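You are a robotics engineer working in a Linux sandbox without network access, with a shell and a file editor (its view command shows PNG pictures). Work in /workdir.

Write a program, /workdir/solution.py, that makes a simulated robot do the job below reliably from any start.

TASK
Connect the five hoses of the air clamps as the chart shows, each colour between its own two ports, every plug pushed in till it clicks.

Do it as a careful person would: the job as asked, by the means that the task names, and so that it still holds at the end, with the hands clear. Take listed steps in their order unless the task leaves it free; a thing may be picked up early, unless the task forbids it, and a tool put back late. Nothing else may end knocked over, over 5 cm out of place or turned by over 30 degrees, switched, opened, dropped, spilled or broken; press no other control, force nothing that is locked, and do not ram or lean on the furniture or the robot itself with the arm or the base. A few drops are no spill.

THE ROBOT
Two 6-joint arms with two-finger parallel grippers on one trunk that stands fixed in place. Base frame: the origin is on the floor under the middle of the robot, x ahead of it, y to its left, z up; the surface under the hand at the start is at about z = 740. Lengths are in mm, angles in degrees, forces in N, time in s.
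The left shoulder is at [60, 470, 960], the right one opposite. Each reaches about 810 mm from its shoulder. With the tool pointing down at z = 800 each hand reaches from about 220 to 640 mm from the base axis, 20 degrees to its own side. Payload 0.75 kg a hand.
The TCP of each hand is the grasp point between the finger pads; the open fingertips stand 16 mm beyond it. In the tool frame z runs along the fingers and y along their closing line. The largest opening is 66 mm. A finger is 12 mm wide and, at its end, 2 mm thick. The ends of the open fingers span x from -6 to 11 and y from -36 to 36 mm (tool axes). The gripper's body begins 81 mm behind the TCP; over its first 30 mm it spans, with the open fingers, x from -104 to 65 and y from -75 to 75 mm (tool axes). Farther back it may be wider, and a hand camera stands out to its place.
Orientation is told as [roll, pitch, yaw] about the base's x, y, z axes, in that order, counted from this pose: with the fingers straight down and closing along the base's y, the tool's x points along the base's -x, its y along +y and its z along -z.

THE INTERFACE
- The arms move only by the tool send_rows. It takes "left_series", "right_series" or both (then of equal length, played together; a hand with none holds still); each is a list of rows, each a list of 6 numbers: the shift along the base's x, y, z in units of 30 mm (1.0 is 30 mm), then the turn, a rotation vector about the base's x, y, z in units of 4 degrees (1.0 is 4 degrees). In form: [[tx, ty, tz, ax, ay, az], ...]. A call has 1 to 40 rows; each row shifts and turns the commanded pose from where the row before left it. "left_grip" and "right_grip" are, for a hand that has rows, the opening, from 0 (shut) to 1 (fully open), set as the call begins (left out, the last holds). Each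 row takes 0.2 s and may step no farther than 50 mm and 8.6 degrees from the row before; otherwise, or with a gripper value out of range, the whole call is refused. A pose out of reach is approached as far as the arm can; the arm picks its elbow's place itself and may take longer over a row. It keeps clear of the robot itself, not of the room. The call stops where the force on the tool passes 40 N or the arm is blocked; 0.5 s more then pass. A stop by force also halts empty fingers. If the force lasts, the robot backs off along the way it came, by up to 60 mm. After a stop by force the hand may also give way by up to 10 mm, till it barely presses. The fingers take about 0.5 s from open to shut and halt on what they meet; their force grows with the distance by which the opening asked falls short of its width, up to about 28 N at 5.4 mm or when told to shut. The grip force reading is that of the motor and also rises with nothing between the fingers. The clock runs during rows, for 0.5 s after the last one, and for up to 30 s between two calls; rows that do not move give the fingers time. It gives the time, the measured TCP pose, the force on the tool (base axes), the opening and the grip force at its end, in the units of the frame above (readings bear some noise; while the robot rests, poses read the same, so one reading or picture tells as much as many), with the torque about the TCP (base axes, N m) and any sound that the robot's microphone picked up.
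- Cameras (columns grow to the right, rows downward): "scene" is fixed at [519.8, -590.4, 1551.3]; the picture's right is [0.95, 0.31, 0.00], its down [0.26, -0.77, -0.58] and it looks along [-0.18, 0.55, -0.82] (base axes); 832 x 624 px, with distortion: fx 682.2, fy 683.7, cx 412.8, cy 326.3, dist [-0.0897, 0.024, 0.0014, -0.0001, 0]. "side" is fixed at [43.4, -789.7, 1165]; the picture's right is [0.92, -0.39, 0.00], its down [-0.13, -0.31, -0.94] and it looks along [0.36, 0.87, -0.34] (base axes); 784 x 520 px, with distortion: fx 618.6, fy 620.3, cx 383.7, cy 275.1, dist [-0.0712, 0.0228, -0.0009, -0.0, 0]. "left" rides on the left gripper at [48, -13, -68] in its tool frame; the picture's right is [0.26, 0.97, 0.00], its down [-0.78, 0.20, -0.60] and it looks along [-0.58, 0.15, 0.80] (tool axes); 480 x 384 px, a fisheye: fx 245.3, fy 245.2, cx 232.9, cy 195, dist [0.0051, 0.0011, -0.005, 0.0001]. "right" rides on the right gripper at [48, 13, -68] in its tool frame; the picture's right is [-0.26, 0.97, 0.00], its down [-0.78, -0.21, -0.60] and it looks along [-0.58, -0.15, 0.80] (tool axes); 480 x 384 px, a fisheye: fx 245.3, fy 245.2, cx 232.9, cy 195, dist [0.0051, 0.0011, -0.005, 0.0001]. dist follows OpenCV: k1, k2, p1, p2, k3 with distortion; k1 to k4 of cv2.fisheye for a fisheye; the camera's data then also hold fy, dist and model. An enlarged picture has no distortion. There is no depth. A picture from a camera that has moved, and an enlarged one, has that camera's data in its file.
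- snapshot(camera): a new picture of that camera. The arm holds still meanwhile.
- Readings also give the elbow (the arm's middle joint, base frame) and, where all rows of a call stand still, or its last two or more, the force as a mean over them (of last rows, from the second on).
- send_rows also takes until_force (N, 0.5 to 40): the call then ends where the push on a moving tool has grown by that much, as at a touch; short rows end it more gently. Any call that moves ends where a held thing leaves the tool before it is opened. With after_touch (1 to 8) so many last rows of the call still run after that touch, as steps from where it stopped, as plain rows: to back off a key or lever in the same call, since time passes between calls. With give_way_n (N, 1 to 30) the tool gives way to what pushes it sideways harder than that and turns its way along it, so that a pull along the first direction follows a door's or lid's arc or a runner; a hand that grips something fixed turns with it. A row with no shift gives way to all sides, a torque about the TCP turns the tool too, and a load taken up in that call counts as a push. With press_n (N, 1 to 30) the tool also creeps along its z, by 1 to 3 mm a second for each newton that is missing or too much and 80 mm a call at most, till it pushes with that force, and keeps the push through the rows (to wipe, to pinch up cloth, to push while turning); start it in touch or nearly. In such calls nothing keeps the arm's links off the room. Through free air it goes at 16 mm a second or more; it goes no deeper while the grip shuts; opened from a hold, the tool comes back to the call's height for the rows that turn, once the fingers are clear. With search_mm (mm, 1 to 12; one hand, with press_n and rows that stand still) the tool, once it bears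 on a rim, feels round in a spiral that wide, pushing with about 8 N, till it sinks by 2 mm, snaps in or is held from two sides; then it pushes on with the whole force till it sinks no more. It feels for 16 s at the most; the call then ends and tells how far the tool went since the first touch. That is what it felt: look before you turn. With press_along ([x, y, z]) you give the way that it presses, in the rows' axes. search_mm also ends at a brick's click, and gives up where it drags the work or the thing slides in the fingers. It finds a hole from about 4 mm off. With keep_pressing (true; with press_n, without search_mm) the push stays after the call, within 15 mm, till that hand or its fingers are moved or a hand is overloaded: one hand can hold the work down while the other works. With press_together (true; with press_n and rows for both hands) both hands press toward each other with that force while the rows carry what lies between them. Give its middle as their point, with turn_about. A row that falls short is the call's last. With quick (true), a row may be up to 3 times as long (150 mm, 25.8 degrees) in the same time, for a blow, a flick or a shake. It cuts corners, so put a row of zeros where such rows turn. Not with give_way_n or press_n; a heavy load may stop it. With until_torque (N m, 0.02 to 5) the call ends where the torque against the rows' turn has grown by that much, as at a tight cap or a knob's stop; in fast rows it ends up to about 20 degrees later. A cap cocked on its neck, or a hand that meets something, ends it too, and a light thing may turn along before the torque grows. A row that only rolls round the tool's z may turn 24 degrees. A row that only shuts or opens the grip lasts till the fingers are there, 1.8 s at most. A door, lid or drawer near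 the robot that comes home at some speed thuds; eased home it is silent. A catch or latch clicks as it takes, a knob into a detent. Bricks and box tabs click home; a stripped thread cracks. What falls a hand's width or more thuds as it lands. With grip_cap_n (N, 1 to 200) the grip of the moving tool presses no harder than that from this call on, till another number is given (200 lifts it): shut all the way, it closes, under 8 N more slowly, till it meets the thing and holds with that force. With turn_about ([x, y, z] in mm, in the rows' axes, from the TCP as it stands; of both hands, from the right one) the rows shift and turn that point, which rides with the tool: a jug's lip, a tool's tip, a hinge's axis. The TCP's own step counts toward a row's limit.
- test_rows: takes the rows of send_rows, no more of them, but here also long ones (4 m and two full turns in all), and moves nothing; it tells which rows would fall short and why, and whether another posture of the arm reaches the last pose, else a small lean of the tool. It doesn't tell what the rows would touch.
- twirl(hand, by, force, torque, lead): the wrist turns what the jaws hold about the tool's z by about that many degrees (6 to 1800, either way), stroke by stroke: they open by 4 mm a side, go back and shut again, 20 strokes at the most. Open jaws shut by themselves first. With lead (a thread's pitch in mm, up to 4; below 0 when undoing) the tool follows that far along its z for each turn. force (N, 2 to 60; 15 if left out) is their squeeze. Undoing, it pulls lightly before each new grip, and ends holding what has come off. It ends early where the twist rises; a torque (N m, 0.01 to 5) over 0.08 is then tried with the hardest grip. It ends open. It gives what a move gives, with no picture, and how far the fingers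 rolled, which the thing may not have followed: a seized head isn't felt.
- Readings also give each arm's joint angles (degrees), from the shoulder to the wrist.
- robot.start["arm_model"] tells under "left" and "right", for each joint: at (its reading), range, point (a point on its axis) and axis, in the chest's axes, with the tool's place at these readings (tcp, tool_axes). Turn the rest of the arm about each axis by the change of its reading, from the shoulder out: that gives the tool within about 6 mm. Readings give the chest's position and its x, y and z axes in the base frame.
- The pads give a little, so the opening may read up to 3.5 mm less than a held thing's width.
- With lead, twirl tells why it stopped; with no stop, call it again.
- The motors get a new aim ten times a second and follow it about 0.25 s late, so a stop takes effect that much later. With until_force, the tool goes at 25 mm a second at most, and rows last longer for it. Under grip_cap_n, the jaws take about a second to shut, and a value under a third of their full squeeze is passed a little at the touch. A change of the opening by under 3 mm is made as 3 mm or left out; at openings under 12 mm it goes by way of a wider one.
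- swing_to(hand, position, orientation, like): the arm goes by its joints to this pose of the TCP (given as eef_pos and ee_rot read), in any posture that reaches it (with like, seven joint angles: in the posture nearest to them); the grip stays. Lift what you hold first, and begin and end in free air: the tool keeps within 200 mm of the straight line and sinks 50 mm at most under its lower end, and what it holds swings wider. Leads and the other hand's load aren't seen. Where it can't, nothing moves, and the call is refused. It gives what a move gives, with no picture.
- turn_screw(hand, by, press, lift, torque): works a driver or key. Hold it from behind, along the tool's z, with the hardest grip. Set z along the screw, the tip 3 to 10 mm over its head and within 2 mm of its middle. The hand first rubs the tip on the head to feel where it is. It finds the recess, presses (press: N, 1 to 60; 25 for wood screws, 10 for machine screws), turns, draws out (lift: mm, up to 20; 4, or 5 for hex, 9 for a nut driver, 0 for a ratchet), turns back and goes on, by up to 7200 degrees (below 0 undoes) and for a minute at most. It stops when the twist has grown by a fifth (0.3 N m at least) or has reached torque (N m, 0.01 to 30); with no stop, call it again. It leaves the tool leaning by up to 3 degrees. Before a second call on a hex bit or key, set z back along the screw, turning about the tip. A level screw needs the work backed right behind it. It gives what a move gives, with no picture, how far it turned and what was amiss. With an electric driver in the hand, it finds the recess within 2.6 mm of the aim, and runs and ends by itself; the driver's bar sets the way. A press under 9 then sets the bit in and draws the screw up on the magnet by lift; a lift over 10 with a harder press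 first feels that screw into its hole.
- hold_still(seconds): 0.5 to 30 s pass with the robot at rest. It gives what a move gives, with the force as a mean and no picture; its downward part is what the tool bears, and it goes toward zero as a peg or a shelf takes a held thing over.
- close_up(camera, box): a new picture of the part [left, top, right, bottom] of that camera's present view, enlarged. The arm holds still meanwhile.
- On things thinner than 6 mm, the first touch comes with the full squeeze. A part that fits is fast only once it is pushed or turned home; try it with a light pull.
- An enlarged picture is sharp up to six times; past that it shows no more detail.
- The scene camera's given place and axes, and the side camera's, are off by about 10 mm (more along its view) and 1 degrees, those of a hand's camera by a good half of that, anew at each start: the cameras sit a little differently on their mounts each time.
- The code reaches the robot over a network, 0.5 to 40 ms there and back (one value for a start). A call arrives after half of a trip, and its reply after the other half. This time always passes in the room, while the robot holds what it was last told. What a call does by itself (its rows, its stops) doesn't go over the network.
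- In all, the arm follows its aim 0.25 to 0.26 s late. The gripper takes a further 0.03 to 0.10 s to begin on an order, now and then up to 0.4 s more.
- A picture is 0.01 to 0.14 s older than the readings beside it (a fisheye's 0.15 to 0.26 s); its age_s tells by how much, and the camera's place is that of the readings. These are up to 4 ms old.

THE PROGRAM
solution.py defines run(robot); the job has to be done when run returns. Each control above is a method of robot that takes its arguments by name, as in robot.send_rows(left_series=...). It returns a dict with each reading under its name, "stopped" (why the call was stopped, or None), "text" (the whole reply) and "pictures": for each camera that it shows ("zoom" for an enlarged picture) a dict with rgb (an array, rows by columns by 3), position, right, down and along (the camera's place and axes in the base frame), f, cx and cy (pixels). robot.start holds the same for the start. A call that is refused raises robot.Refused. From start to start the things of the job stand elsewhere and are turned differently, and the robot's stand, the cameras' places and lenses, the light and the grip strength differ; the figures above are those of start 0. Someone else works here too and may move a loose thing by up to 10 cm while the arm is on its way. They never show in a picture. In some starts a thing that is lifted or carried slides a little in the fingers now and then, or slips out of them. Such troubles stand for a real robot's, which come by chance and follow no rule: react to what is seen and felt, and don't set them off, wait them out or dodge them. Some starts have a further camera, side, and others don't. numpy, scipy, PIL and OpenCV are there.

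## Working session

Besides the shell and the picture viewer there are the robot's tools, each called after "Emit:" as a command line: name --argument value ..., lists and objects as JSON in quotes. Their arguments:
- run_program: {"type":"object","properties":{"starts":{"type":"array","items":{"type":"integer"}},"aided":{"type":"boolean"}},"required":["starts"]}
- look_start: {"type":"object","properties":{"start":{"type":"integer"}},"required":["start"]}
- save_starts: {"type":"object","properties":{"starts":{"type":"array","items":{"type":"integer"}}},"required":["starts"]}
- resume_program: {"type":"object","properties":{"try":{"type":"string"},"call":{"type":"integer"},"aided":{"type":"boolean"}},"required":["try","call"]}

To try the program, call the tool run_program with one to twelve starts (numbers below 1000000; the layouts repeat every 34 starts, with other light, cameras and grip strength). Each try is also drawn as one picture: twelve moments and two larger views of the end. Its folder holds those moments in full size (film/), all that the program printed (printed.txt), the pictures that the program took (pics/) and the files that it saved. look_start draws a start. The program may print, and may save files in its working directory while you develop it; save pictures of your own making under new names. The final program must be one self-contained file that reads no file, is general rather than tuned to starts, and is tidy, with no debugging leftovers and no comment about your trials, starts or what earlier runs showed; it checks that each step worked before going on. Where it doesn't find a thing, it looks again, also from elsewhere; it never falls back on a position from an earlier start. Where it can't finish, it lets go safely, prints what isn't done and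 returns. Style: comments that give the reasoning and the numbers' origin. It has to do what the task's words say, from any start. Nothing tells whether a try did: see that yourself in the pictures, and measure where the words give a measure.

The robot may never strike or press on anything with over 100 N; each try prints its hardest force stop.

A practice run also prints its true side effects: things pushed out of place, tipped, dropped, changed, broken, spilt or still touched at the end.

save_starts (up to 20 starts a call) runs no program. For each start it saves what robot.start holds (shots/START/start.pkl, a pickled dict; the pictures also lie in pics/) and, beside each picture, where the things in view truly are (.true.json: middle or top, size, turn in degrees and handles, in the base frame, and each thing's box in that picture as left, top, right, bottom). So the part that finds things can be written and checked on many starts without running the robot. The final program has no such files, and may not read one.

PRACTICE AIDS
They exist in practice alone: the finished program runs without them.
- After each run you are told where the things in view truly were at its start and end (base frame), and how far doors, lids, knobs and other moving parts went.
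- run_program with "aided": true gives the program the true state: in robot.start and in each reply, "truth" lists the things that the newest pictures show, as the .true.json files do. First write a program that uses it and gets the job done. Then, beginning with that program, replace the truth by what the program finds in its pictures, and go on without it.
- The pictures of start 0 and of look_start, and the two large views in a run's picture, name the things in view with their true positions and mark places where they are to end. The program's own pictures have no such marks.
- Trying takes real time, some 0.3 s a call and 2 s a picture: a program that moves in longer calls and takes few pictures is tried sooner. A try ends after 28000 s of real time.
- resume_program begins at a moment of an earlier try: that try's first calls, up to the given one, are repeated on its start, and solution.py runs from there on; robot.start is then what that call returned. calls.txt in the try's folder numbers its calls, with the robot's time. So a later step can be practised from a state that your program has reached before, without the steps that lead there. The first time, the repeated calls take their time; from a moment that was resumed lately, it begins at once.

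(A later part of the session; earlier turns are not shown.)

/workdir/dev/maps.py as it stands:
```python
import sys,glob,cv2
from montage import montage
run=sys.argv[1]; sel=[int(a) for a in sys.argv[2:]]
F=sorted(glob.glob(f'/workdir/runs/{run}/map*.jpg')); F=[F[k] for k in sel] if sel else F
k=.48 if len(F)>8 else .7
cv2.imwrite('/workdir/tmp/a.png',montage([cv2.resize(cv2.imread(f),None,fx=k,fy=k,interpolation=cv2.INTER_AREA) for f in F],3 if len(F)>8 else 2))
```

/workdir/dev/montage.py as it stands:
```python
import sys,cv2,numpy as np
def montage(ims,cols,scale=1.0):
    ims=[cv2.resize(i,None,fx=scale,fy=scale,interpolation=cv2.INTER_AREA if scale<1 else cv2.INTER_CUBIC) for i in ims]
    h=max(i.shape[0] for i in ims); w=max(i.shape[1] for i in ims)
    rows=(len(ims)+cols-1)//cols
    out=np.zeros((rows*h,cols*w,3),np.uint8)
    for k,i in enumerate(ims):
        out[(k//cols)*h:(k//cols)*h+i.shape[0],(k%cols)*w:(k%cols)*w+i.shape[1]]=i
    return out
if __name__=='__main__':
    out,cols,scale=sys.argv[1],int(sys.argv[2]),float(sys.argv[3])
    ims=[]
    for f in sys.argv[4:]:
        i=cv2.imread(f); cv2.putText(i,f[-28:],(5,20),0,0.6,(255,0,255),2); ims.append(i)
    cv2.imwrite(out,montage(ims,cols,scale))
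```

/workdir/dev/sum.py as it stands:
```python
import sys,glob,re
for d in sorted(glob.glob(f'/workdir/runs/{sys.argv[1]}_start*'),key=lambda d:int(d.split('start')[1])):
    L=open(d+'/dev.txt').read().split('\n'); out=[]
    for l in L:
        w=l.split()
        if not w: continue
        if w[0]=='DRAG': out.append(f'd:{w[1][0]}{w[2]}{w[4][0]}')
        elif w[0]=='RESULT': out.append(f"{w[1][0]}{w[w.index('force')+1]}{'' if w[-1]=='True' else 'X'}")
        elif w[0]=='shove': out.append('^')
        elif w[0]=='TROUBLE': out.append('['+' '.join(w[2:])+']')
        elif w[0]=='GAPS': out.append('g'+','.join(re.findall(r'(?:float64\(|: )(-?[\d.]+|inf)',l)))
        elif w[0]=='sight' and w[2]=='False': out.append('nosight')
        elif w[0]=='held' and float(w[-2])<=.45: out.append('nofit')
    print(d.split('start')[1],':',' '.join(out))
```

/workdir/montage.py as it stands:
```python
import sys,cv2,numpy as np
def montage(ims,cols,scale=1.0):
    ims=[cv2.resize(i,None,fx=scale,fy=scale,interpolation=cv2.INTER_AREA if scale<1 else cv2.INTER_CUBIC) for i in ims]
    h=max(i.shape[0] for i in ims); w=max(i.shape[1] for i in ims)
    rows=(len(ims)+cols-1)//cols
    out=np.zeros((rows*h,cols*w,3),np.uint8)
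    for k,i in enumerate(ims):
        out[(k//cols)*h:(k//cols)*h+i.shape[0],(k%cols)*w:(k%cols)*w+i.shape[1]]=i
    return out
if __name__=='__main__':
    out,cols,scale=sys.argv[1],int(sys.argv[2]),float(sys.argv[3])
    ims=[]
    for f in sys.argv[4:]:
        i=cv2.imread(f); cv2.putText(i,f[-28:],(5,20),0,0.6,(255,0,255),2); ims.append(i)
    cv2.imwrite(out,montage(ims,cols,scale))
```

Emit:
run_program --starts '[1,2,3,4,5,6,7,8,9,10,11,12]'

```text
start 1: the program ran to its end; ended at 1042 s after 681 calls; force stops 5, the hardest at 40 N; side effects: none; picture: runs/019_start1/film.png
truly, at the start (base frame, mm): green air hose middle [352.0, -187.0, 744.0]; green hose plug middle [328.0, 48.0, 747.0], turned -41.0 degrees; green hose plug middle [375.0, -422.0, 747.0], turned 26.0 degrees; red air hose middle [368.0, -33.0, 744.0]; red hose plug middle [343.0, 202.0, 747.0], turned -30.0 degrees; red hose plug middle [392.0, -268.0, 747.0], turned -83.0 degrees; yellow air hose middle [438.0, -173.0, 744.0]; yellow hose plug middle [432.0, 63.0, 747.0], turned 157.0 degrees; yellow hose plug middle [444.0, -409.0, 747.0], turned 155.0 degrees; blue air hose middle [459.0, -73.0, 744.0]; blue hose plug middle [441.0, 162.0, 747.0], turned -44.0 degrees; blue hose plug middle [477.0, -308.0, 747.0], turned -28.0 degrees; white air hose middle [518.0, -41.0, 744.0]; white hose plug middle [501.0, 195.0, 747.0], turned -43.0 degrees; white hose plug middle [535.0, -276.0, 747.0], turned 25.0 degrees; hose chart middle [743.0, -85.0, 963.0], turned -90.0 degrees
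truly, at the end (base frame, mm): green air hose middle [422.0, -280.0, 764.0]; green hose plug middle [540.0, -177.0, 780.0], turned -86.0 degrees; green hose plug middle [540.0, -385.0, 780.0], turned -87.0 degrees; red air hose middle [430.0, 134.0, 767.0]; red hose plug middle [540.0, 265.0, 780.0], turned -41.0 degrees; red hose plug middle [539.0, 7.0, 780.0], turned 92.0 degrees; yellow air hose middle [421.0, -231.0, 760.0]; yellow hose plug middle [540.0, -131.0, 780.0], turned 66.0 degrees; yellow hose plug middle [540.0, -315.0, 780.0], turned 104.0 degrees; blue air hose middle [426.0, 80.0, 764.0]; blue hose plug middle [540.0, 195.0, 780.0], turned -86.0 degrees; blue hose plug middle [540.0, -39.0, 780.0], turned -91.0 degrees; white air hose middle [421.0, 6.0, 760.0]; white hose plug middle [540.0, 100.0, 780.0], turned 90.0 degrees; white hose plug middle [539.0, -85.0, 779.0], turned 93.0 degrees; wooden riser middle [385.0, -690.0, 746.0], turned -90.0 degrees
Looking again: the hose caught on something.
Looking again: the hose slipped from the fingers.
Looking again: the hose caught on something.
Looking again: the hose caught on something.
Looking again: the hose caught on something.
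Looking again: the hose caught on something.
All five hoses are connected.
maps 22 real 880

start 2: the program ran to its end; ended at 730 s after 517 calls; force stops 2, the hardest at 40 N; side effects: none; picture: runs/019_start2/film.png
truly, at the start (base frame, mm): green air hose middle [325.0, -190.0, 744.0]; green hose plug middle [283.0, 42.0, 747.0], turned -37.0 degrees; green hose plug middle [367.0, -422.0, 747.0], turned 31.0 degrees; red air hose middle [349.0, 157.0, 744.0]; red hose plug middle [369.0, 392.0, 747.0], turned -41.0 degrees; red hose plug middle [329.0, -78.0, 747.0], turned -94.0 degrees; yellow air hose middle [386.0, -92.0, 744.0]; yellow hose plug middle [379.0, 144.0, 747.0], turned 156.0 degrees; yellow hose plug middle [392.0, -328.0, 747.0], turned 154.0 degrees; blue air hose middle [465.0, 99.0, 744.0]; blue hose plug middle [453.0, 335.0, 747.0], turned 46.0 degrees; blue hose plug middle [476.0, -137.0, 747.0], turned 77.0 degrees; white air hose middle [440.0, -11.0, 744.0]; white hose plug middle [434.0, 225.0, 747.0], turned 114.0 degrees; white hose plug middle [432.0, -246.0, 747.0], turned 83.0 degrees; hose chart middle [693.0, -35.0, 963.0], turned -90.0 degrees
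truly, at the end (base frame, mm): green air hose middle [373.0, -231.0, 764.0]; green hose plug middle [490.0, -127.0, 780.0], turned -31.0 degrees; green hose plug middle [490.0, -335.0, 780.0], turned 89.0 degrees; red air hose middle [379.0, 186.0, 766.0]; red hose plug middle [489.0, 315.0, 780.0], turned 85.0 degrees; red hose plug middle [490.0, 57.0, 780.0], turned -95.0 degrees; yellow air hose middle [371.0, -173.0, 760.0]; yellow hose plug middle [490.0, -81.0, 780.0], turned -48.0 degrees; yellow hose plug middle [489.0, -265.0, 780.0], turned 94.0 degrees; blue air hose middle [376.0, 129.0, 764.0]; blue hose plug middle [490.0, 245.0, 780.0], turned -174.0 degrees; blue hose plug middle [490.0, 11.0, 780.0], turned -91.0 degrees; white air hose middle [371.0, 58.0, 760.0]; white hose plug middle [490.0, 150.0, 780.0], turned -88.0 degrees; white hose plug middle [490.0, -35.0, 780.0], turned -88.0 degrees; wooden riser middle [335.0, -640.0, 746.0], turned -90.0 degrees
All five hoses are connected.
maps 15 real 665

start 3: the program ran to its end; ended at 1075 s after 732 calls; force stops 4, the hardest at 48 N; side effects: none; picture: runs/019_start3/film.png
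truly, at the start (base frame, mm): green air hose middle [297.0, -147.0, 744.0]; green hose plug middle [300.0, 89.0, 747.0], turned 53.0 degrees; green hose plug middle [296.0, -383.0, 747.0], turned 67.0 degrees; red air hose middle [351.0, 139.0, 744.0]; red hose plug middle [343.0, 375.0, 747.0], turned 50.0 degrees; red hose plug middle [360.0, -97.0, 747.0], turned 93.0 degrees; yellow air hose middle [480.0, -126.0, 744.0]; yellow hose plug middle [478.0, 110.0, 747.0], turned 155.0 degrees; yellow hose plug middle [483.0, -362.0, 747.0], turned 153.0 degrees; blue air hose middle [407.0, 127.0, 746.0]; blue hose plug middle [446.0, 357.0, 747.0], turned -179.0 degrees; blue hose plug middle [315.0, -88.0, 748.0], turned -121.0 degrees; white air hose middle [432.0, -11.0, 744.0]; white hose plug middle [462.0, 223.0, 747.0], turned 81.0 degrees; white hose plug middle [401.0, -245.0, 747.0], turned 44.0 degrees; hose chart middle [693.0, -35.0, 963.0], turned -90.0 degrees
truly, at the end (base frame, mm): green air hose middle [373.0, -230.0, 760.0]; green hose plug middle [490.0, -127.0, 780.0], turned -27.0 degrees; green hose plug middle [489.0, -335.0, 780.0], turned 94.0 degrees; red air hose middle [380.0, 185.0, 762.0]; red hose plug middle [489.0, 315.0, 780.0], turned 84.0 degrees; red hose plug middle [490.0, 57.0, 780.0], turned 124.0 degrees; yellow air hose middle [371.0, -184.0, 761.0]; yellow hose plug middle [490.0, -80.0, 780.0], turned 43.0 degrees; yellow hose plug middle [490.0, -265.0, 780.0], turned -112.0 degrees; blue air hose middle [376.0, 129.0, 765.0]; blue hose plug middle [489.0, 245.0, 780.0], turned 96.0 degrees; blue hose plug middle [490.0, 11.0, 780.0], turned 93.0 degrees; white air hose middle [371.0, 55.0, 760.0]; white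 hose plug middle [489.0, 150.0, 780.0], turned 89.0 degrees; white hose plug middle [490.0, -35.0, 780.0], turned 110.0 degrees; wooden riser middle [335.0, -640.0, 746.0], turned -90.0 degrees
Looking again: the hose caught on something.
Looking again: the hose caught on something.
Looking again: the hose slipped from the fingers.
Looking again: the hose caught on something.
Looking again: the hose caught on something.
Looking again: the hose caught on something.
Looking again: the hose caught on something.
All five hoses are connected.
maps 24 real 997

start 4: the program ran to its end; ended at 761 s after 522 calls; force stops 2, the hardest at 40 N; side effects: none; picture: runs/019_start4/film.png
truly, at the start (base frame, mm): green air hose middle [357.0, 17.0, 744.0]; green hose plug middle [335.0, 252.0, 747.0], turned -41.0 degrees; green hose plug middle [379.0, -218.0, 747.0], turned 26.0 degrees; red air hose middle [416.0, 143.0, 744.0]; red hose plug middle [430.0, 379.0, 747.0], turned -39.0 degrees; red hose plug middle [403.0, -93.0, 747.0], turned -92.0 degrees; yellow air hose middle [433.0, 48.0, 744.0]; yellow hose plug middle [446.0, 284.0, 747.0], turned 152.0 degrees; yellow hose plug middle [420.0, -187.0, 747.0], turned 151.0 degrees; blue air hose middle [464.0, 214.0, 744.0]; blue hose plug middle [462.0, 450.0, 747.0], turned -48.0 degrees; blue hose plug middle [466.0, -22.0, 747.0], turned -32.0 degrees; white air hose middle [513.0, 140.0, 744.0]; white hose plug middle [509.0, 376.0, 747.0], turned -46.0 degrees; white hose plug middle [518.0, -96.0, 747.0], turned 22.0 degrees
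truly, at the end (base frame, mm): green air hose middle [423.0, -130.0, 763.0]; green hose plug middle [540.0, -27.0, 780.0], turned 89.0 degrees; green hose plug middle [540.0, -235.0, 780.0], turned -128.0 degrees; red air hose middle [429.0, 286.0, 766.0]; red hose plug middle [538.0, 415.0, 780.0], turned -87.0 degrees; red hose plug middle [540.0, 157.0, 780.0], turned -92.0 degrees; yellow air hose middle [421.0, -72.0, 761.0]; yellow hose plug middle [539.0, 19.0, 780.0], turned 89.0 degrees; yellow hose plug middle [540.0, -165.0, 780.0], turned -98.0 degrees; blue air hose middle [426.0, 228.0, 763.0]; blue hose plug middle [539.0, 345.0, 780.0], turned 87.0 degrees; blue hose plug middle [540.0, 111.0, 780.0], turned 147.0 degrees; white air hose middle [420.0, 159.0, 761.0]; white hose plug middle [540.0, 250.0, 780.0], turned 17.0 degrees; white hose plug middle [538.0, 65.0, 780.0], turned -87.0 degrees; wooden riser middle [385.0, -540.0, 746.0], turned -90.0 degrees
All five hoses are connected.
maps 16 real 688

start 5: the program ran to its end; ended at 2147 s after 1403 calls; force stops 0; side effects: none; picture: runs/019_start5/film.png
truly, at the start (base frame, mm): green air hose middle [253.0, -100.0, 744.0]; green hose plug middle [256.0, 136.0, 747.0], turned -140.0 degrees; green hose plug middle [251.0, -336.0, 747.0], turned -17.0 degrees; red air hose middle [288.0, 116.0, 745.0]; red hose plug middle [281.0, 351.0, 747.0], turned 3.0 degrees; red hose plug middle [264.0, -118.0, 748.0], turned 171.0 degrees; yellow air hose middle [309.0, -26.0, 744.0]; yellow hose plug middle [331.0, 209.0, 747.0], turned 70.0 degrees; yellow hose plug middle [286.0, -261.0, 747.0], turned 107.0 degrees; blue air hose middle [359.0, 87.0,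 744.0]; blue hose plug middle [364.0, 323.0, 747.0], turned -50.0 degrees; blue hose plug middle [353.0, -148.0, 747.0], turned -33.0 degrees; white air hose middle [425.0, -21.0, 744.0]; white hose plug middle [441.0, 214.0, 747.0], turned -51.0 degrees; white hose plug middle [409.0, -256.0, 747.0], turned 17.0 degrees; hose chart middle [643.0, -35.0, 963.0], turned -90.0 degrees
truly, at the end (base frame, mm): green air hose middle [327.0, -217.0, 765.0]; green hose plug middle [440.0, -127.0, 780.0], turned 88.0 degrees; green hose plug middle [440.0, -335.0, 780.0], turned 90.0 degrees; red air hose middle [330.0, 186.0, 764.0]; red hose plug middle [440.0, 315.0, 780.0], turned -89.0 degrees; red hose plug middle [440.0, 57.0, 780.0], turned -90.0 degrees; yellow air hose middle [320.0, -173.0, 759.0]; yellow hose plug middle [439.0, -81.0, 779.0], turned 17.0 degrees; yellow hose plug middle [439.0, -265.0, 780.0], turned 99.0 degrees; blue air hose middle [327.0, 128.0, 760.0]; blue hose plug middle [439.0, 245.0, 780.0], turned 7.0 degrees; blue hose plug middle [440.0, 11.0, 780.0], turned -89.0 degrees; white air hose middle [253.0, -67.0, 750.0]; white hose plug middle [162.0, -89.0, 586.0], turned 166.0 degrees; white hose plug middle [439.0, -35.0, 779.0], turned 91.0 degrees; wooden riser middle [285.0, -640.0, 746.0], turned -90.0 degrees
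Looking again: the fingers missed the white hose.
Looking again: the fingers missed the white hose.
Looking again: the fingers missed the green plug.
Looking again: the fingers missed the green plug.
Looking again: the fingers missed the green hose.
Looking again: the fingers missed the green hose.
Looking again: the fingers missed the green hose.
Looking again: the fingers missed the green hose.
Looking again: the fingers missed the green hose.
Looking again: the fingers missed the green hose.
Looking again: the fingers missed the white hose.
Looking again: the hose caught on something.
Looking again: the hose caught on something.
Looking again: the fingers missed the white hose.
Looking again: the hose caught on something.
Looking again: the hose caught on something.
Looking again: the fingers missed the green plug.
Looking again: the green plug is not where it was seen.
Looking again: the green hose is not where it was seen.
Looking again: the fingers missed the green hose.
Looking again: the fingers missed the green hose.
Looking again: the green plug is not where it was seen.
Looking again: the green plug is not where it was seen.
Looking again: the white hose is not where it was seen.
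Looking again: the white hose is not where it was seen.
Looking again: the white hose is not where it was seen.
Looking again: the white hose is not where it was seen.
Looking again: the white hose is not where it was seen.
Looking again: the white hose is not where it was seen.
Looking again: the white hose is not where it was seen.
Looking again: the white hose is not where it was seen.
Looking again: the fingers missed the green hose.
Looking again: the white hose is not where it was seen.
Looking again: the white hose is not where it was seen.
Looking again: the white hose is not where it was seen.
Looking again: the white hose is not where it was seen.
Looking again: the white hose is not where it was seen.
Looking again: the white hose is not where it was seen.
Looking again: the white hose is not where it was seen.
Looking again: the white hose is not where it was seen.
Not done: no plug is home in OUT.
maps 64 real 1752

start 6: the program ran to its end; ended at 889 s after 606 calls; force stops 1, the hardest at 47 N; side effects: none; picture: runs/019_start6/film.png
truly, at the start (base frame, mm): green air hose middle [332.0, -152.0, 744.0]; green hose plug middle [312.0, 83.0, 747.0], turned -42.0 degrees; green hose plug middle [351.0, -387.0, 747.0], turned 26.0 degrees; red air hose middle [352.0, 115.0, 744.0]; red hose plug middle [346.0, 351.0, 747.0], turned -34.0 degrees; red hose plug middle [357.0, -121.0, 747.0], turned -88.0 degrees; yellow air hose middle [449.0, -52.0, 745.0]; yellow hose plug middle [484.0, 180.0, 748.0], turned -107.0 degrees; yellow hose plug middle [444.0, -288.0, 747.0], turned 64.0 degrees; blue air hose middle [430.0, 127.0, 744.0]; blue hose plug middle [442.0, 363.0, 747.0], turned 32.0 degrees; blue hose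 plug middle [422.0, -109.0, 747.0], turned 23.0 degrees; white air hose middle [470.0, 28.0, 744.0]; white hose plug middle [489.0, 262.0, 747.0], turned 12.0 degrees; white hose plug middle [481.0, -208.0, 747.0], turned 99.0 degrees; hose chart middle [693.0, 15.0, 963.0], turned -90.0 degrees
truly, at the end (base frame, mm): green air hose middle [372.0, -181.0, 764.0]; green hose plug middle [489.0, -77.0, 780.0], turned -52.0 degrees; green hose plug middle [489.0, -285.0, 780.0], turned 84.0 degrees; red air hose middle [378.0, 236.0, 766.0]; red hose plug middle [489.0, 365.0, 780.0], turned -68.0 degrees; red hose plug middle [488.0, 107.0, 780.0], turned 78.0 degrees; yellow air hose middle [370.0, -123.0, 760.0]; yellow hose plug middle [490.0, -31.0, 780.0], turned -68.0 degrees; yellow hose plug middle [489.0, -215.0, 780.0], turned -92.0 degrees; blue air hose middle [376.0, 178.0, 763.0]; blue hose plug middle [490.0, 295.0, 780.0], turned 85.0 degrees; blue hose plug middle [490.0, 61.0, 780.0], turned -117.0 degrees; white air hose middle [371.0, 104.0, 759.0]; white hose plug middle [489.0, 200.0, 780.0], turned 9.0 degrees; white hose plug middle [490.0, 15.0, 779.0], turned -93.0 degrees; wooden riser middle [335.0, -590.0, 746.0], turned -90.0 degrees
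Looking again: there is no room for the fingers at the blue plug.
Looking again: there is no room for the fingers at the blue plug.
Looking again: the fingers missed the white hose.
Looking again: the fingers missed the white hose.
All five hoses are connected.
maps 21 real 793

start 7: the program ran to its end; ended at 717 s after 501 calls; force stops 3, the hardest at 40 N; side effects: none; picture: runs/019_start7/film.png
truly, at the start (base frame, mm): green air hose middle [303.0, -75.0, 744.0]; green hose plug middle [316.0, 160.0, 747.0], turned -54.0 degrees; green hose plug middle [290.0, -311.0, 747.0], turned 17.0 degrees; red air hose middle [350.0, 140.0, 744.0]; red hose plug middle [368.0, 375.0, 747.0], turned -41.0 degrees; red hose plug middle [331.0, -95.0, 747.0], turned -92.0 degrees; yellow air hose middle [369.0, -46.0, 744.0]; yellow hose plug middle [380.0, 190.0, 747.0], turned 150.0 degrees; yellow hose plug middle [358.0, -281.0, 747.0], turned 151.0 degrees; blue air hose middle [419.0, 137.0, 746.0]; blue hose plug middle [408.0, 372.0, 747.0], turned 55.0 degrees; blue hose plug middle [396.0, -96.0, 748.0], turned -105.0 degrees; white air hose middle [422.0, 31.0, 744.0]; white hose plug middle [388.0, 265.0, 747.0], turned 56.0 degrees; white hose plug middle [458.0, -202.0, 747.0], turned 16.0 degrees; hose chart middle [693.0, 15.0, 963.0], turned -90.0 degrees
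truly, at the end (base frame, mm): green air hose middle [373.0, -180.0, 760.0]; green hose plug middle [489.0, -77.0, 780.0], turned -75.0 degrees; green hose plug middle [490.0, -285.0, 780.0], turned 115.0 degrees; red air hose middle [380.0, 236.0, 766.0]; red hose plug middle [490.0, 365.0, 780.0], turned -64.0 degrees; red hose plug middle [490.0, 107.0, 780.0], turned 96.0 degrees; yellow air hose middle [370.0, -123.0, 762.0]; yellow hose plug middle [490.0, -31.0, 780.0], turned 84.0 degrees; yellow hose plug middle [489.0, -215.0, 780.0], turned -102.0 degrees; blue air hose middle [376.0, 178.0, 763.0]; blue hose plug middle [489.0, 295.0, 780.0], turned 89.0 degrees; blue hose plug middle [490.0, 61.0, 780.0], turned -134.0 degrees; white air hose middle [371.0, 109.0, 760.0]; white hose plug middle [490.0, 200.0, 780.0], turned 76.0 degrees; white hose plug middle [490.0, 15.0, 780.0], turned -88.0 degrees; wooden riser middle [335.0, -590.0, 746.0], turned -90.0 degrees
All five hoses are connected.
maps 15 real 661

start 8: the program ran to its end; ended at 1042 s after 688 calls; force stops 1, the hardest at 43 N; side effects: none; picture: runs/019_start8/film.png
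truly, at the start (base frame, mm): green air hose middle [236.0, -227.0, 744.0]; green hose plug middle [239.0, 9.0, 747.0], turned -48.0 degrees; green hose plug middle [232.0, -463.0, 747.0], turned 20.0 degrees; red air hose middle [262.0, 0.0, 744.0]; red hose plug middle [243.0, 235.0, 747.0], turned -31.0 degrees; red hose plug middle [281.0, -235.0, 747.0], turned -84.0 degrees; yellow air hose middle [338.0, -87.0, 744.0]; yellow hose plug middle [346.0, 149.0, 747.0], turned 166.0 degrees; yellow hose plug middle [331.0, -323.0, 747.0], turned 130.0 degrees; blue air hose middle [408.0, 21.0, 744.0]; blue hose plug middle [429.0, 256.0, 747.0], turned 71.0 degrees; blue hose plug middle [386.0, -214.0, 747.0], turned 55.0 degrees; white air hose middle [409.0, -105.0, 747.0]; white hose plug middle [355.0, 121.0, 761.0], turned 25.0 degrees; white hose plug middle [401.0, -337.0, 747.0], turned 171.0 degrees; hose chart middle [643.0, -85.0, 963.0], turned -90.0 degrees
truly, at the end (base frame, mm): green air hose middle [323.0, -278.0, 763.0]; green hose plug middle [440.0, -177.0, 780.0], turned 83.0 degrees; green hose plug middle [440.0, -385.0, 780.0], turned -91.0 degrees; red air hose middle [336.0, 152.0, 761.0]; red hose plug middle [439.0, 265.0, 779.0], turned 81.0 degrees; red hose plug middle [440.0, 8.0, 780.0], turned -129.0 degrees; yellow air hose middle [321.0, -223.0, 760.0]; yellow hose plug middle [440.0, -131.0, 780.0], turned 72.0 degrees; yellow hose plug middle [440.0, -315.0, 780.0], turned 93.0 degrees; blue air hose middle [337.0, 100.0, 764.0]; blue hose plug middle [440.0, 195.0, 780.0], turned 89.0 degrees; blue hose plug middle [440.0, -38.0, 780.0], turned 90.0 degrees; white air hose middle [384.0, 1.0, 763.0]; white hose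 plug middle [440.0, 100.0, 780.0], turned -90.0 degrees; white hose plug middle [440.0, -85.0, 780.0], turned -90.0 degrees; wooden riser middle [285.0, -690.0, 746.0], turned -90.0 degrees
Looking again: the fingers missed the red plug.
Looking again: the fingers missed the red plug.
Looking again: there is no room for the fingers at the blue plug.
Looking again: the hose caught on something.
Looking again: the hose caught on something.
All five hoses are connected.
maps 24 real 999

start 9: the program ran to its end; ended at 819 s after 547 calls; force stops 0; side effects: none; picture: runs/019_start9/film.png
truly, at the start (base frame, mm): green air hose middle [299.0, -177.0, 744.0]; green hose plug middle [289.0, 59.0, 747.0], turned -49.0 degrees; green hose plug middle [308.0, -413.0, 747.0], turned 23.0 degrees; red air hose middle [336.0, -6.0, 744.0]; red hose plug middle [352.0, 230.0, 747.0], turned -40.0 degrees; red hose plug middle [320.0, -241.0, 747.0], turned -3.0 degrees; yellow air hose middle [463.0, -110.0, 746.0]; yellow hose plug middle [506.0, 122.0, 747.0], turned 170.0 degrees; yellow hose plug middle [431.0, -344.0, 747.0], turned -8.0 degrees; blue air hose middle [464.0, 123.0, 744.0]; blue hose plug middle [468.0, 358.0, 747.0], turned 7.0 degrees; blue hose plug middle [478.0, -112.0, 747.0], turned 44.0 degrees; white air hose middle [426.0, -10.0, 746.0]; white hose plug middle [494.0, 216.0, 748.0], turned -16.0 degrees; white hose plug middle [342.0, -230.0, 747.0], turned 159.0 degrees; hose chart middle [693.0, -35.0, 963.0], turned -90.0 degrees
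truly, at the end (base frame, mm): green air hose middle [373.0, -230.0, 761.0]; green hose plug middle [490.0, -127.0, 780.0], turned -90.0 degrees; green hose plug middle [490.0, -335.0, 780.0], turned -90.0 degrees; red air hose middle [381.0, 185.0, 767.0]; red hose plug middle [490.0, 315.0, 780.0], turned 85.0 degrees; red hose plug middle [490.0, 57.0, 780.0], turned -144.0 degrees; yellow air hose middle [371.0, -173.0, 762.0]; yellow hose plug middle [490.0, -81.0, 780.0], turned 90.0 degrees; yellow hose plug middle [489.0, -265.0, 780.0], turned 91.0 degrees; blue air hose middle [376.0, 128.0, 759.0]; blue hose plug middle [489.0, 245.0, 780.0], turned -67.0 degrees; blue hose plug middle [490.0, 11.0, 780.0], turned -92.0 degrees; white air hose middle [370.0, 60.0, 762.0]; white hose plug middle [489.0, 150.0, 780.0], turned -90.0 degrees; white hose plug middle [490.0, -35.0, 780.0], turned -91.0 degrees; wooden riser middle [335.0, -640.0, 746.0], turned -90.0 degrees
Looking again: the hose caught on something.
All five hoses are connected.
maps 17 real 761

start 10: the program ran to its end; ended at 752 s after 519 calls; force stops 0; side effects: none; picture: runs/019_start10/film.png
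truly, at the start (base frame, mm): green air hose middle [323.0, -151.0, 746.0]; green hose plug middle [221.0, 62.0, 748.0], turned -60.0 degrees; green hose plug middle [403.0, -372.0, 747.0], turned 179.0 degrees; red air hose middle [299.0, 114.0, 744.0]; red hose plug middle [321.0, 349.0, 747.0], turned 110.0 degrees; red hose plug middle [263.0, -119.0, 747.0], turned 57.0 degrees; yellow air hose middle [337.0, -109.0, 746.0]; yellow hose plug middle [317.0, 126.0, 747.0], turned 166.0 degrees; yellow hose plug middle [336.0, -344.0, 748.0], turned -93.0 degrees; blue air hose middle [382.0, 146.0, 746.0]; blue hose plug middle [401.0, 381.0, 747.0], turned 21.0 degrees; blue hose plug middle [395.0, -88.0, 748.0], turned -80.0 degrees; white air hose middle [378.0, 13.0, 744.0]; white hose plug middle [326.0, 243.0, 747.0], turned 44.0 degrees; white hose plug middle [428.0, -218.0, 747.0], turned 20.0 degrees; hose chart middle [643.0, 15.0, 963.0], turned -90.0 degrees
truly, at the end (base frame, mm): green air hose middle [328.0, -191.0, 775.0]; green hose plug middle [440.0, -77.0, 780.0], turned 90.0 degrees; green hose plug middle [439.0, -285.0, 780.0], turned 91.0 degrees; red air hose middle [330.0, 235.0, 766.0]; red hose plug middle [440.0, 365.0, 780.0], turned -71.0 degrees; red hose plug middle [440.0, 107.0, 780.0], turned -91.0 degrees; yellow air hose middle [337.0, -114.0, 763.0]; yellow hose plug middle [440.0, -31.0, 780.0], turned 39.0 degrees; yellow hose plug middle [439.0, -215.0, 780.0], turned -95.0 degrees; blue air hose middle [326.0, 178.0, 764.0]; blue hose plug middle [440.0, 295.0, 780.0], turned 89.0 degrees; blue hose plug middle [439.0, 61.0, 780.0], turned 90.0 degrees; white air hose middle [320.0, 108.0, 760.0]; white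 hose plug middle [439.0, 200.0, 779.0], turned -54.0 degrees; white hose plug middle [440.0, 15.0, 780.0], turned -87.0 degrees; wooden riser middle [285.0, -590.0, 746.0], turned -90.0 degrees
All five hoses are connected.
maps 16 real 741

start 11: the program ran to its end; ended at 863 s after 589 calls; force stops 3, the hardest at 43 N; side effects: none; picture: runs/019_start11/film.png
truly, at the start (base frame, mm): green air hose middle [297.0, -167.0, 744.0]; green hose plug middle [311.0, 69.0, 747.0], turned 5.0 degrees; green hose plug middle [282.0, -402.0, 747.0], turned 75.0 degrees; red air hose middle [358.0, 113.0, 745.0]; red hose plug middle [380.0, 348.0, 747.0], turned 24.0 degrees; red hose plug middle [337.0, -122.0, 748.0], turned -98.0 degrees; yellow air hose middle [350.0, -71.0, 744.0]; yellow hose plug middle [309.0, 161.0, 747.0], turned 77.0 degrees; yellow hose plug middle [393.0, -303.0, 747.0], turned 120.0 degrees; blue air hose middle [421.0, 16.0, 744.0]; blue hose plug middle [431.0, 252.0, 747.0], turned -178.0 degrees; blue hose plug middle [409.0, -219.0, 747.0], turned 130.0 degrees; white air hose middle [414.0, -28.0, 746.0]; white hose plug middle [373.0, 202.0, 747.0], turned 163.0 degrees; white hose plug middle [491.0, -250.0, 747.0], turned -180.0 degrees; hose chart middle [693.0, -85.0, 963.0], turned -90.0 degrees
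truly, at the end (base frame, mm): green air hose middle [373.0, -280.0, 760.0]; green hose plug middle [489.0, -177.0, 780.0], turned 85.0 degrees; green hose plug middle [489.0, -385.0, 780.0], turned -91.0 degrees; red air hose middle [380.0, 137.0, 764.0]; red hose plug middle [490.0, 265.0, 780.0], turned 86.0 degrees; red hose plug middle [490.0, 7.0, 780.0], turned 93.0 degrees; yellow air hose middle [371.0, -224.0, 761.0]; yellow hose plug middle [490.0, -131.0, 780.0], turned 39.0 degrees; yellow hose plug middle [490.0, -315.0, 780.0], turned 94.0 degrees; blue air hose middle [376.0, 78.0, 763.0]; blue hose plug middle [490.0, 195.0, 780.0], turned -5.0 degrees; blue hose plug middle [490.0, -39.0, 780.0], turned -99.0 degrees; white air hose middle [371.0, 4.0, 761.0]; white hose plug middle [490.0, 100.0, 780.0], turned -89.0 degrees; white hose plug middle [490.0, -85.0, 780.0], turned -90.0 degrees; wooden riser middle [335.0, -690.0, 746.0], turned -90.0 degrees
Looking again: the fingers missed the red plug.
Looking again: the hose caught on something.
All five hoses are connected.
maps 19 real 840

start 12: the program ran to its end; ended at 970 s after 683 calls; force stops 4, the hardest at 40 N; side effects: none; picture: runs/019_start12/film.png
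truly, at the start (base frame, mm): green air hose middle [321.0, -64.0, 744.0]; green hose plug middle [296.0, 171.0, 747.0], turned -41.0 degrees; green hose plug middle [345.0, -298.0, 747.0], turned 27.0 degrees; red air hose middle [336.0, 14.0, 744.0]; red hose plug middle [319.0, 249.0, 747.0], turned -31.0 degrees; red hose plug middle [354.0, -222.0, 747.0], turned -85.0 degrees; yellow air hose middle [390.0, -157.0, 744.0]; yellow hose plug middle [365.0, 78.0, 747.0], turned 143.0 degrees; yellow hose plug middle [433.0, -388.0, 747.0], turned -176.0 degrees; blue air hose middle [414.0, 45.0, 744.0]; blue hose plug middle [404.0, 280.0, 747.0], turned 88.0 degrees; blue hose plug middle [453.0, -187.0, 747.0], turned 150.0 degrees; white air hose middle [458.0, -33.0, 744.0]; white hose plug middle [463.0, 202.0, 747.0], turned 53.0 degrees; white hose plug middle [491.0, -265.0, 747.0], turned 130.0 degrees
truly, at the end (base frame, mm): green air hose middle [373.0, -231.0, 760.0]; green hose plug middle [489.0, -127.0, 780.0], turned -21.0 degrees; green hose plug middle [489.0, -335.0, 779.0], turned 107.0 degrees; red air hose middle [380.0, 185.0, 766.0]; red hose plug middle [489.0, 315.0, 780.0], turned 84.0 degrees; red hose plug middle [490.0, 57.0, 780.0], turned -36.0 degrees; yellow air hose middle [370.0, -172.0, 763.0]; yellow hose plug middle [490.0, -81.0, 780.0], turned -75.0 degrees; yellow hose plug middle [489.0, -265.0, 780.0], turned -90.0 degrees; blue air hose middle [376.0, 128.0, 763.0]; blue hose plug middle [489.0, 245.0, 780.0], turned -36.0 degrees; blue hose plug middle [490.0, 11.0, 780.0], turned -89.0 degrees; white air hose middle [372.0, 42.0, 759.0]; white hose plug middle [489.0, 150.0, 779.0], turned 87.0 degrees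; white hose plug middle [490.0, -35.0, 780.0], turned -134.0 degrees; wooden riser middle [335.0, -640.0, 746.0], turned -90.0 degrees
Looking again: the hose slipped from the fingers.
Looking again: the white plug is not where it was seen.
Looking again: the white plug is not where it was seen.
Looking again: the hose caught on something.
Looking again: the hose caught on something.
Looking again: the hose caught on something.
Looking again: the hose caught on something.
Looking again: the hose caught on something.
All five hoses are connected.
maps 21 real 887
```

```bash
cd /workdir && python dev/sum.py 019 | sed 's/the //g; s/hose caught on something/caught/g; s/is not where it was seen/gone/g; s/fingers missed/miss/g' | cut -c1-700
```

```text
1 : d:y0p d:g0p l16 ^ l12 l16 r18 d:w0h [caught] l18 r18 ^ r20X r0X [hose slipped from fingers] d:y0p d:y0p [caught] d:y0p [caught] d:y0h [caught] d:y0p [caught] d:y0h r18 r22 r16 r8X r16 g0.5,0.5 g1.5,1.0 g1.0,3.0 g-1.0,-0.5 g0.0,-0.5
2 : d:y0p d:g0h l18 l12 d:b0h l18 ^ r16 nofit l22 r16 r18 r20 r18 r8X r18 g1.5,0.0 g0.0,-0.5 g1.0,1.5 g-1.0,0.0 g1.0,0.5
3 : d:y0h d:g0p l16 l8X l18 d:b0h l20 [caught] [caught] d:b1h l8X l18 l20 r18 ^ r18X r0X [hose slipped from fingers] d:y0p [caught] d:y0p [caught] d:y0h [caught] d:y0p [caught] d:y0h r18 r18 r18 r18 g-0.5,0.0 g0.0,1.5 g0.5,1.0 g-0.5,0.5 g1.0,0.5
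4 : d:y0p d:g0p l18 l18 d:b0h l16 l16 d:w0h l16 r20 ^ r18 r16 r18 r16 g1.0,1.0 g0.0,0.0 g0.0,1.0 g5.0,0.0 g2.5,0.0 g1.5,0.5
5 : d:y0p d:g0p l16 l20 d:b0p l16 r18 d:w0p d:w0p d:w0p d:w0h d:w0h [miss white hose] d:w0h [miss white hose] d:w0h d:w0p r18 r20 r18 r20 [miss green plug] [miss green plug] d:g1h [miss green hose] d:g1h [miss green hose] d:g1h [miss green hose] d:g1h [miss green hose] d:g1h [miss green hose] d:g1h [miss green hose] g-0.5,0.5 g0.5,inf g-0.5,inf g0.5,0.5 g2.5,0.0 g1.5,inf g0.0,inf d:w0h d:w0h [miss white hose] d:w0h [caught] d:w0h [caught] d:w0h [miss white hose] d:w0h [caught] d:w0h d:w0h [caught] [miss green plug] [green plug gone] d:g1h [green hose gone] d:g1h [miss green hose] d:g1h [miss green hose] d:g1h [green plug gone] [green plug gone] g-1.0,1.0 g1.0,inf g-0.5,inf g0.0,2.5 g1.0,0.0 
6 : d:y0p d:g0p l16 l16 [is no room for fingers at blue plug] [is no room for fingers at blue plug] d:b0p l16 l8X l18 d:w0h [miss white hose] d:w0h [miss white hose] d:w0h l16 r18 d:y0p r16 r20 r18 r16 g0.0,0.0 g2.0,1.0 g0.0,0.5 g0.5,0.5 g2.5,0.0
7 : d:y0p d:g0p l16 ^ l22 d:b0p l20 l16 nofit l22 ^ r12 r20 r20 r18 r16 g0.5,0.5 g0.0,0.5 g0.5,0.0 g1.5,0.5 g2.0,0.0
8 : d:y0p d:g0p [miss red plug] [miss red plug] d:r0p l18 l18 [is no room for fingers at blue plug] d:b0p l18 [caught] [caught] d:b1h r8X r22 d:w0p l16 r16 d:y0p r18 r20 r16 r16 g0.5,1.0 g0.0,0.0 g0.0,1.0 g2.0,0.0 g1.5,-0.5
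9 : d:y0p d:g0p l16 l16 d:b0h [caught] d:b0h l16 r16 d:w0p l20 r16 r16 r8X r16 r16 r18 g1.0,1.0 g1.0,1.0 g0.5,-1.0 g0.5,0.5 g2.0,0.0
10 : d:y0p d:g0p l18 l18 d:b0p l22 l18 l20 r18 r18 r20 d:g0p r20 r18 g0.0,0.0 g0.0,1.5 g1.0,0.0 g-0.5,0.0 g2.0,0.5
11 : d:y0p d:g0p l18 [miss red plug] l16 l18 r16 d:w0p [caught] l18 ^ r18 d:y0p d:y0h r20 r18 r20 r16 g1.5,0.5 g0.5,0.0 g-0.5,0.5 g2.0,0.5 g0.0,0.5
12 : d:y0p d:g0p l16 l16 l22 r8X ^ r16 ^ l26X ^ l26X [hose slipped from fingers] [white plug gone] [white plug gone] d:w0p [caught] d:w0p [caught] d:w0p [caught] d:w0h [caught] d:w0h [caught] r16 r18 r22 r16 r8X r16 g1.0,1.0 g0.5,4.0 g0.0,4.0 l18 g-1.0,0.5 g1.0,2.0 g-0.5,1.0 g0.5,1.0
```

```bash
cd /workdir && python dev/maps.py 019_start5 0 1 2 3 4 5 6 7 8 9 10 11 12 13 14 15 16 17 18 19 20 21 22 23 && grep -v "push\|stage\|near\|held\|sight True\|RESULT" runs/019_start5/dev.txt | head -90 | cut -c1-130
```

```text
CHART {'red': [350, 92], 'blue': [280, 46], 'white': [185, 0], 'yellow': [-46, -230], 'green': [-92, -300]}
MAP 0 yellow 0 [[-120.0, 259.0], [-169.0, -241.0]] calls 40
DRAG yellow 0 right plug [-167.01 -223.41] -> [-120. -507.] lean 0 cost 2.5
   hover [14.78 -1.98  0.  ] cover 0.00 -18
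   at [-0.85  0.35  0.44  0.07  0.2   0.09]
   opening 15.8
MAP 1 yellow 0 [[-135.0, -18.0], [-122.0, -527.0]] calls 64
MAP 2 green 0 [[-196.0, 184.0], [-201.0, -317.0]] calls 72
DRAG green 0 right plug [-201.34 -298.57] -> [-180. -507.] lean -15 cost 4.6
   hover [14.3  -1.21  0.  ] cover 0.00 -18
   at [-1.11  0.17 -0.1  -0.14 -0.04 -0.02]
   opening 14.3
MAP 3 green 0 [[-201.0, -18.0], [-184.0, -525.0]] calls 95
MAP 4 red 0 [[-171.0, 403.0], [-189.0, -97.0]] calls 103
CONNECT red 350 left [-169.61  384.61] 93 pitch 20 lean 0 cost 0.3
   hover [15.24  1.8   0.  ] cover 0.00 -18
   at [-0.72  1.19  0.4  -0.05 -0.15 -0.04]
   opening 15.8
MAP 5 red 1 [None, [-183.0, -27.0]] calls 141
CONNECT red 92 left [-186.42   -9.57] -79 pitch 20 lean 0 cost 1.4
   hover [18.48 -2.32  0.  ] cover 0.00 -18
   at [-0.88 -1.33 -0.16 -0.26 -0.2   0.14]
   opening 16.1
MAP 6 blue 0 [[-88.0, 375.0], [-99.0, -127.0]] calls 180
DRAG blue 0 right plug [ -98.91 -109.41] -> [ -90. -183.] lean 0 cost 1.4
   hover [16.92 -2.03  0.  ] cover 0.00 -18
   at [ 0.49 -0.96  0.43 -0.13  0.13 -0.1 ]
   opening 15.8
MAP 7 blue 0 [[-88.0, 299.0], [-89.0, -204.0]] calls 201
CONNECT blue 280 left [-88.63 281.32] 89 pitch 20 lean 0 cost 0.5
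   hover [15.66  1.95  0.  ] cover 0.00 -18
   at [ 0.83  0.67 -0.19  0.09 -0.06 -0.13]
   opening 15.8
MAP 8 blue 1 [None, [-96.0, -110.0]] calls 236
CONNECT blue 46 right [-101.13  -92.35] -72 pitch 20 lean 0 cost 1.9
   hover [16.89 -1.66  0.  ] cover 0.00 -18
   at [-0.06  0.16 -0.14  0.17  0.14 -0.16]
   opening 15.8
MAP 9 white 0 [[-9.0, 262.0], [-44.0, -235.0]] calls 271
DRAG white 0 right plug [ -42.65 -217.51] -> [ -90. -303.] lean 0 cost 8.0
   hover [17.51 -3.99  0.  ] cover 0.07 -18
   at [ 0.24 -0.74  0.51 -0.3   0.14  0.08]
   opening 15.8
MAP 10 white 0 [[-13.0, 172.0], [-97.0, -324.0]] calls 293
DRAG white 0 right plug [ -92.95 -306.3 ] -> [ -75. -495.] lean 0 cost 8.5
   hover [14.54 -4.58  0.  ] cover 0.08 -18
   at [-0.65  0.03  0.22 -0.19  0.02  0.04]
   opening 15.8
MAP 11 white 0 [[-34.0, -7.0], [-79.0, -513.0]] calls 314
DRAG white 0 right plug [ -77.66 -495.44] -> [-210. -471.] lean 0 cost 11.7
   hover [12.16 -4.65  0.  ] cover 0.08 -26
   at [-0.76  0.37 -0.27  0.18  0.08 -0.28]
   opening 15.8
MAP 12 white 0 [[-33.0, -28.0], [-224.0, -483.0]] calls 336
DRAG white 0 right hose [ -54.92 -143.51] -> [ -90. -171.] lean 0 cost 15.4
   hover hose -1.0 0.79
   at [ 1.04  0.08  0.9  -0.17  0.23  0.38]
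   opening 5.5
MAP 13 white 0 [[-37.0, -68.0], [-223.0, -535.0]] calls 357
DRAG white 0 right hose [ -87.09 -166.1 ] -> [-165. -159.] lean 30 cost 19.6
   hover hose -3.0 0.83
   at [-0.69  0.46  1.02 -0.41  0.21  0.15]
   opening 0.0
TROUBLE the fingers missed the white hose
MAP 14 white 0 [[-37.0, -67.0], [-223.0, -535.0]] calls 377
DRAG white 0 right hose [ -75.36 -147.43] -> [-165. -135.] lean 30 cost 20.0
   hover hose -3.0 0.84
   at [ 0.58  0.91  0.87  0.49  0.18 -0.26]
   opening 0.0
TROUBLE the fingers missed the white hose
MAP 15 white 0 [[-36.0, -67.0], [-224.0, -535.0]] calls 397
DRAG white 0 right hose [ -62.68 -129.73] -> [-150. -111.] lean 0 cost 20.0
   hover hose 2.5 0.86
   at [ 0.2  -0.07  1.02 -0.03 -0.05 -0.17]
   opening 4.8
MAP 16 white 0 [[-96.0, -59.0], [-201.0, -512.0]] calls 419
DRAG white 0 right plug [-205.23 -494.56] -> [ -75. -507.] lean -15 cost 10.6
   hover [13.09 -0.25  0.  ] cover 0.00 -18
   at [ 2.59  0.35 -0.37  0.03 -0.64  0.05]
   opening 15.4
MAP 17 white 1 [[-114.0, -53.0], [-77.0, -534.0]] calls 441
CONNECT white 0 right [ -85.5  -518.66] -62 pitch 30 lean 0 cost 2.4
   hover [12.73 -2.94  0.  ] cover 0.14 -26
   at [-0.38  0.28  0.39  0.14  0.07  0.62]
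   opening 15.8
MAP 18 yellow 0 [[-137.0, -18.0], [-124.0, -526.0]] calls 483
CONNECT yellow -46 right [-136.7   -35.67] 92 pitch 20 lean 0 cost 1.3
   hover [17.53  0.76  0.  ] cover 0.00 -18
   at [ 0.24 -0.16 -0.31  0.14 -0.18  0.16]
   opening 15.8
```

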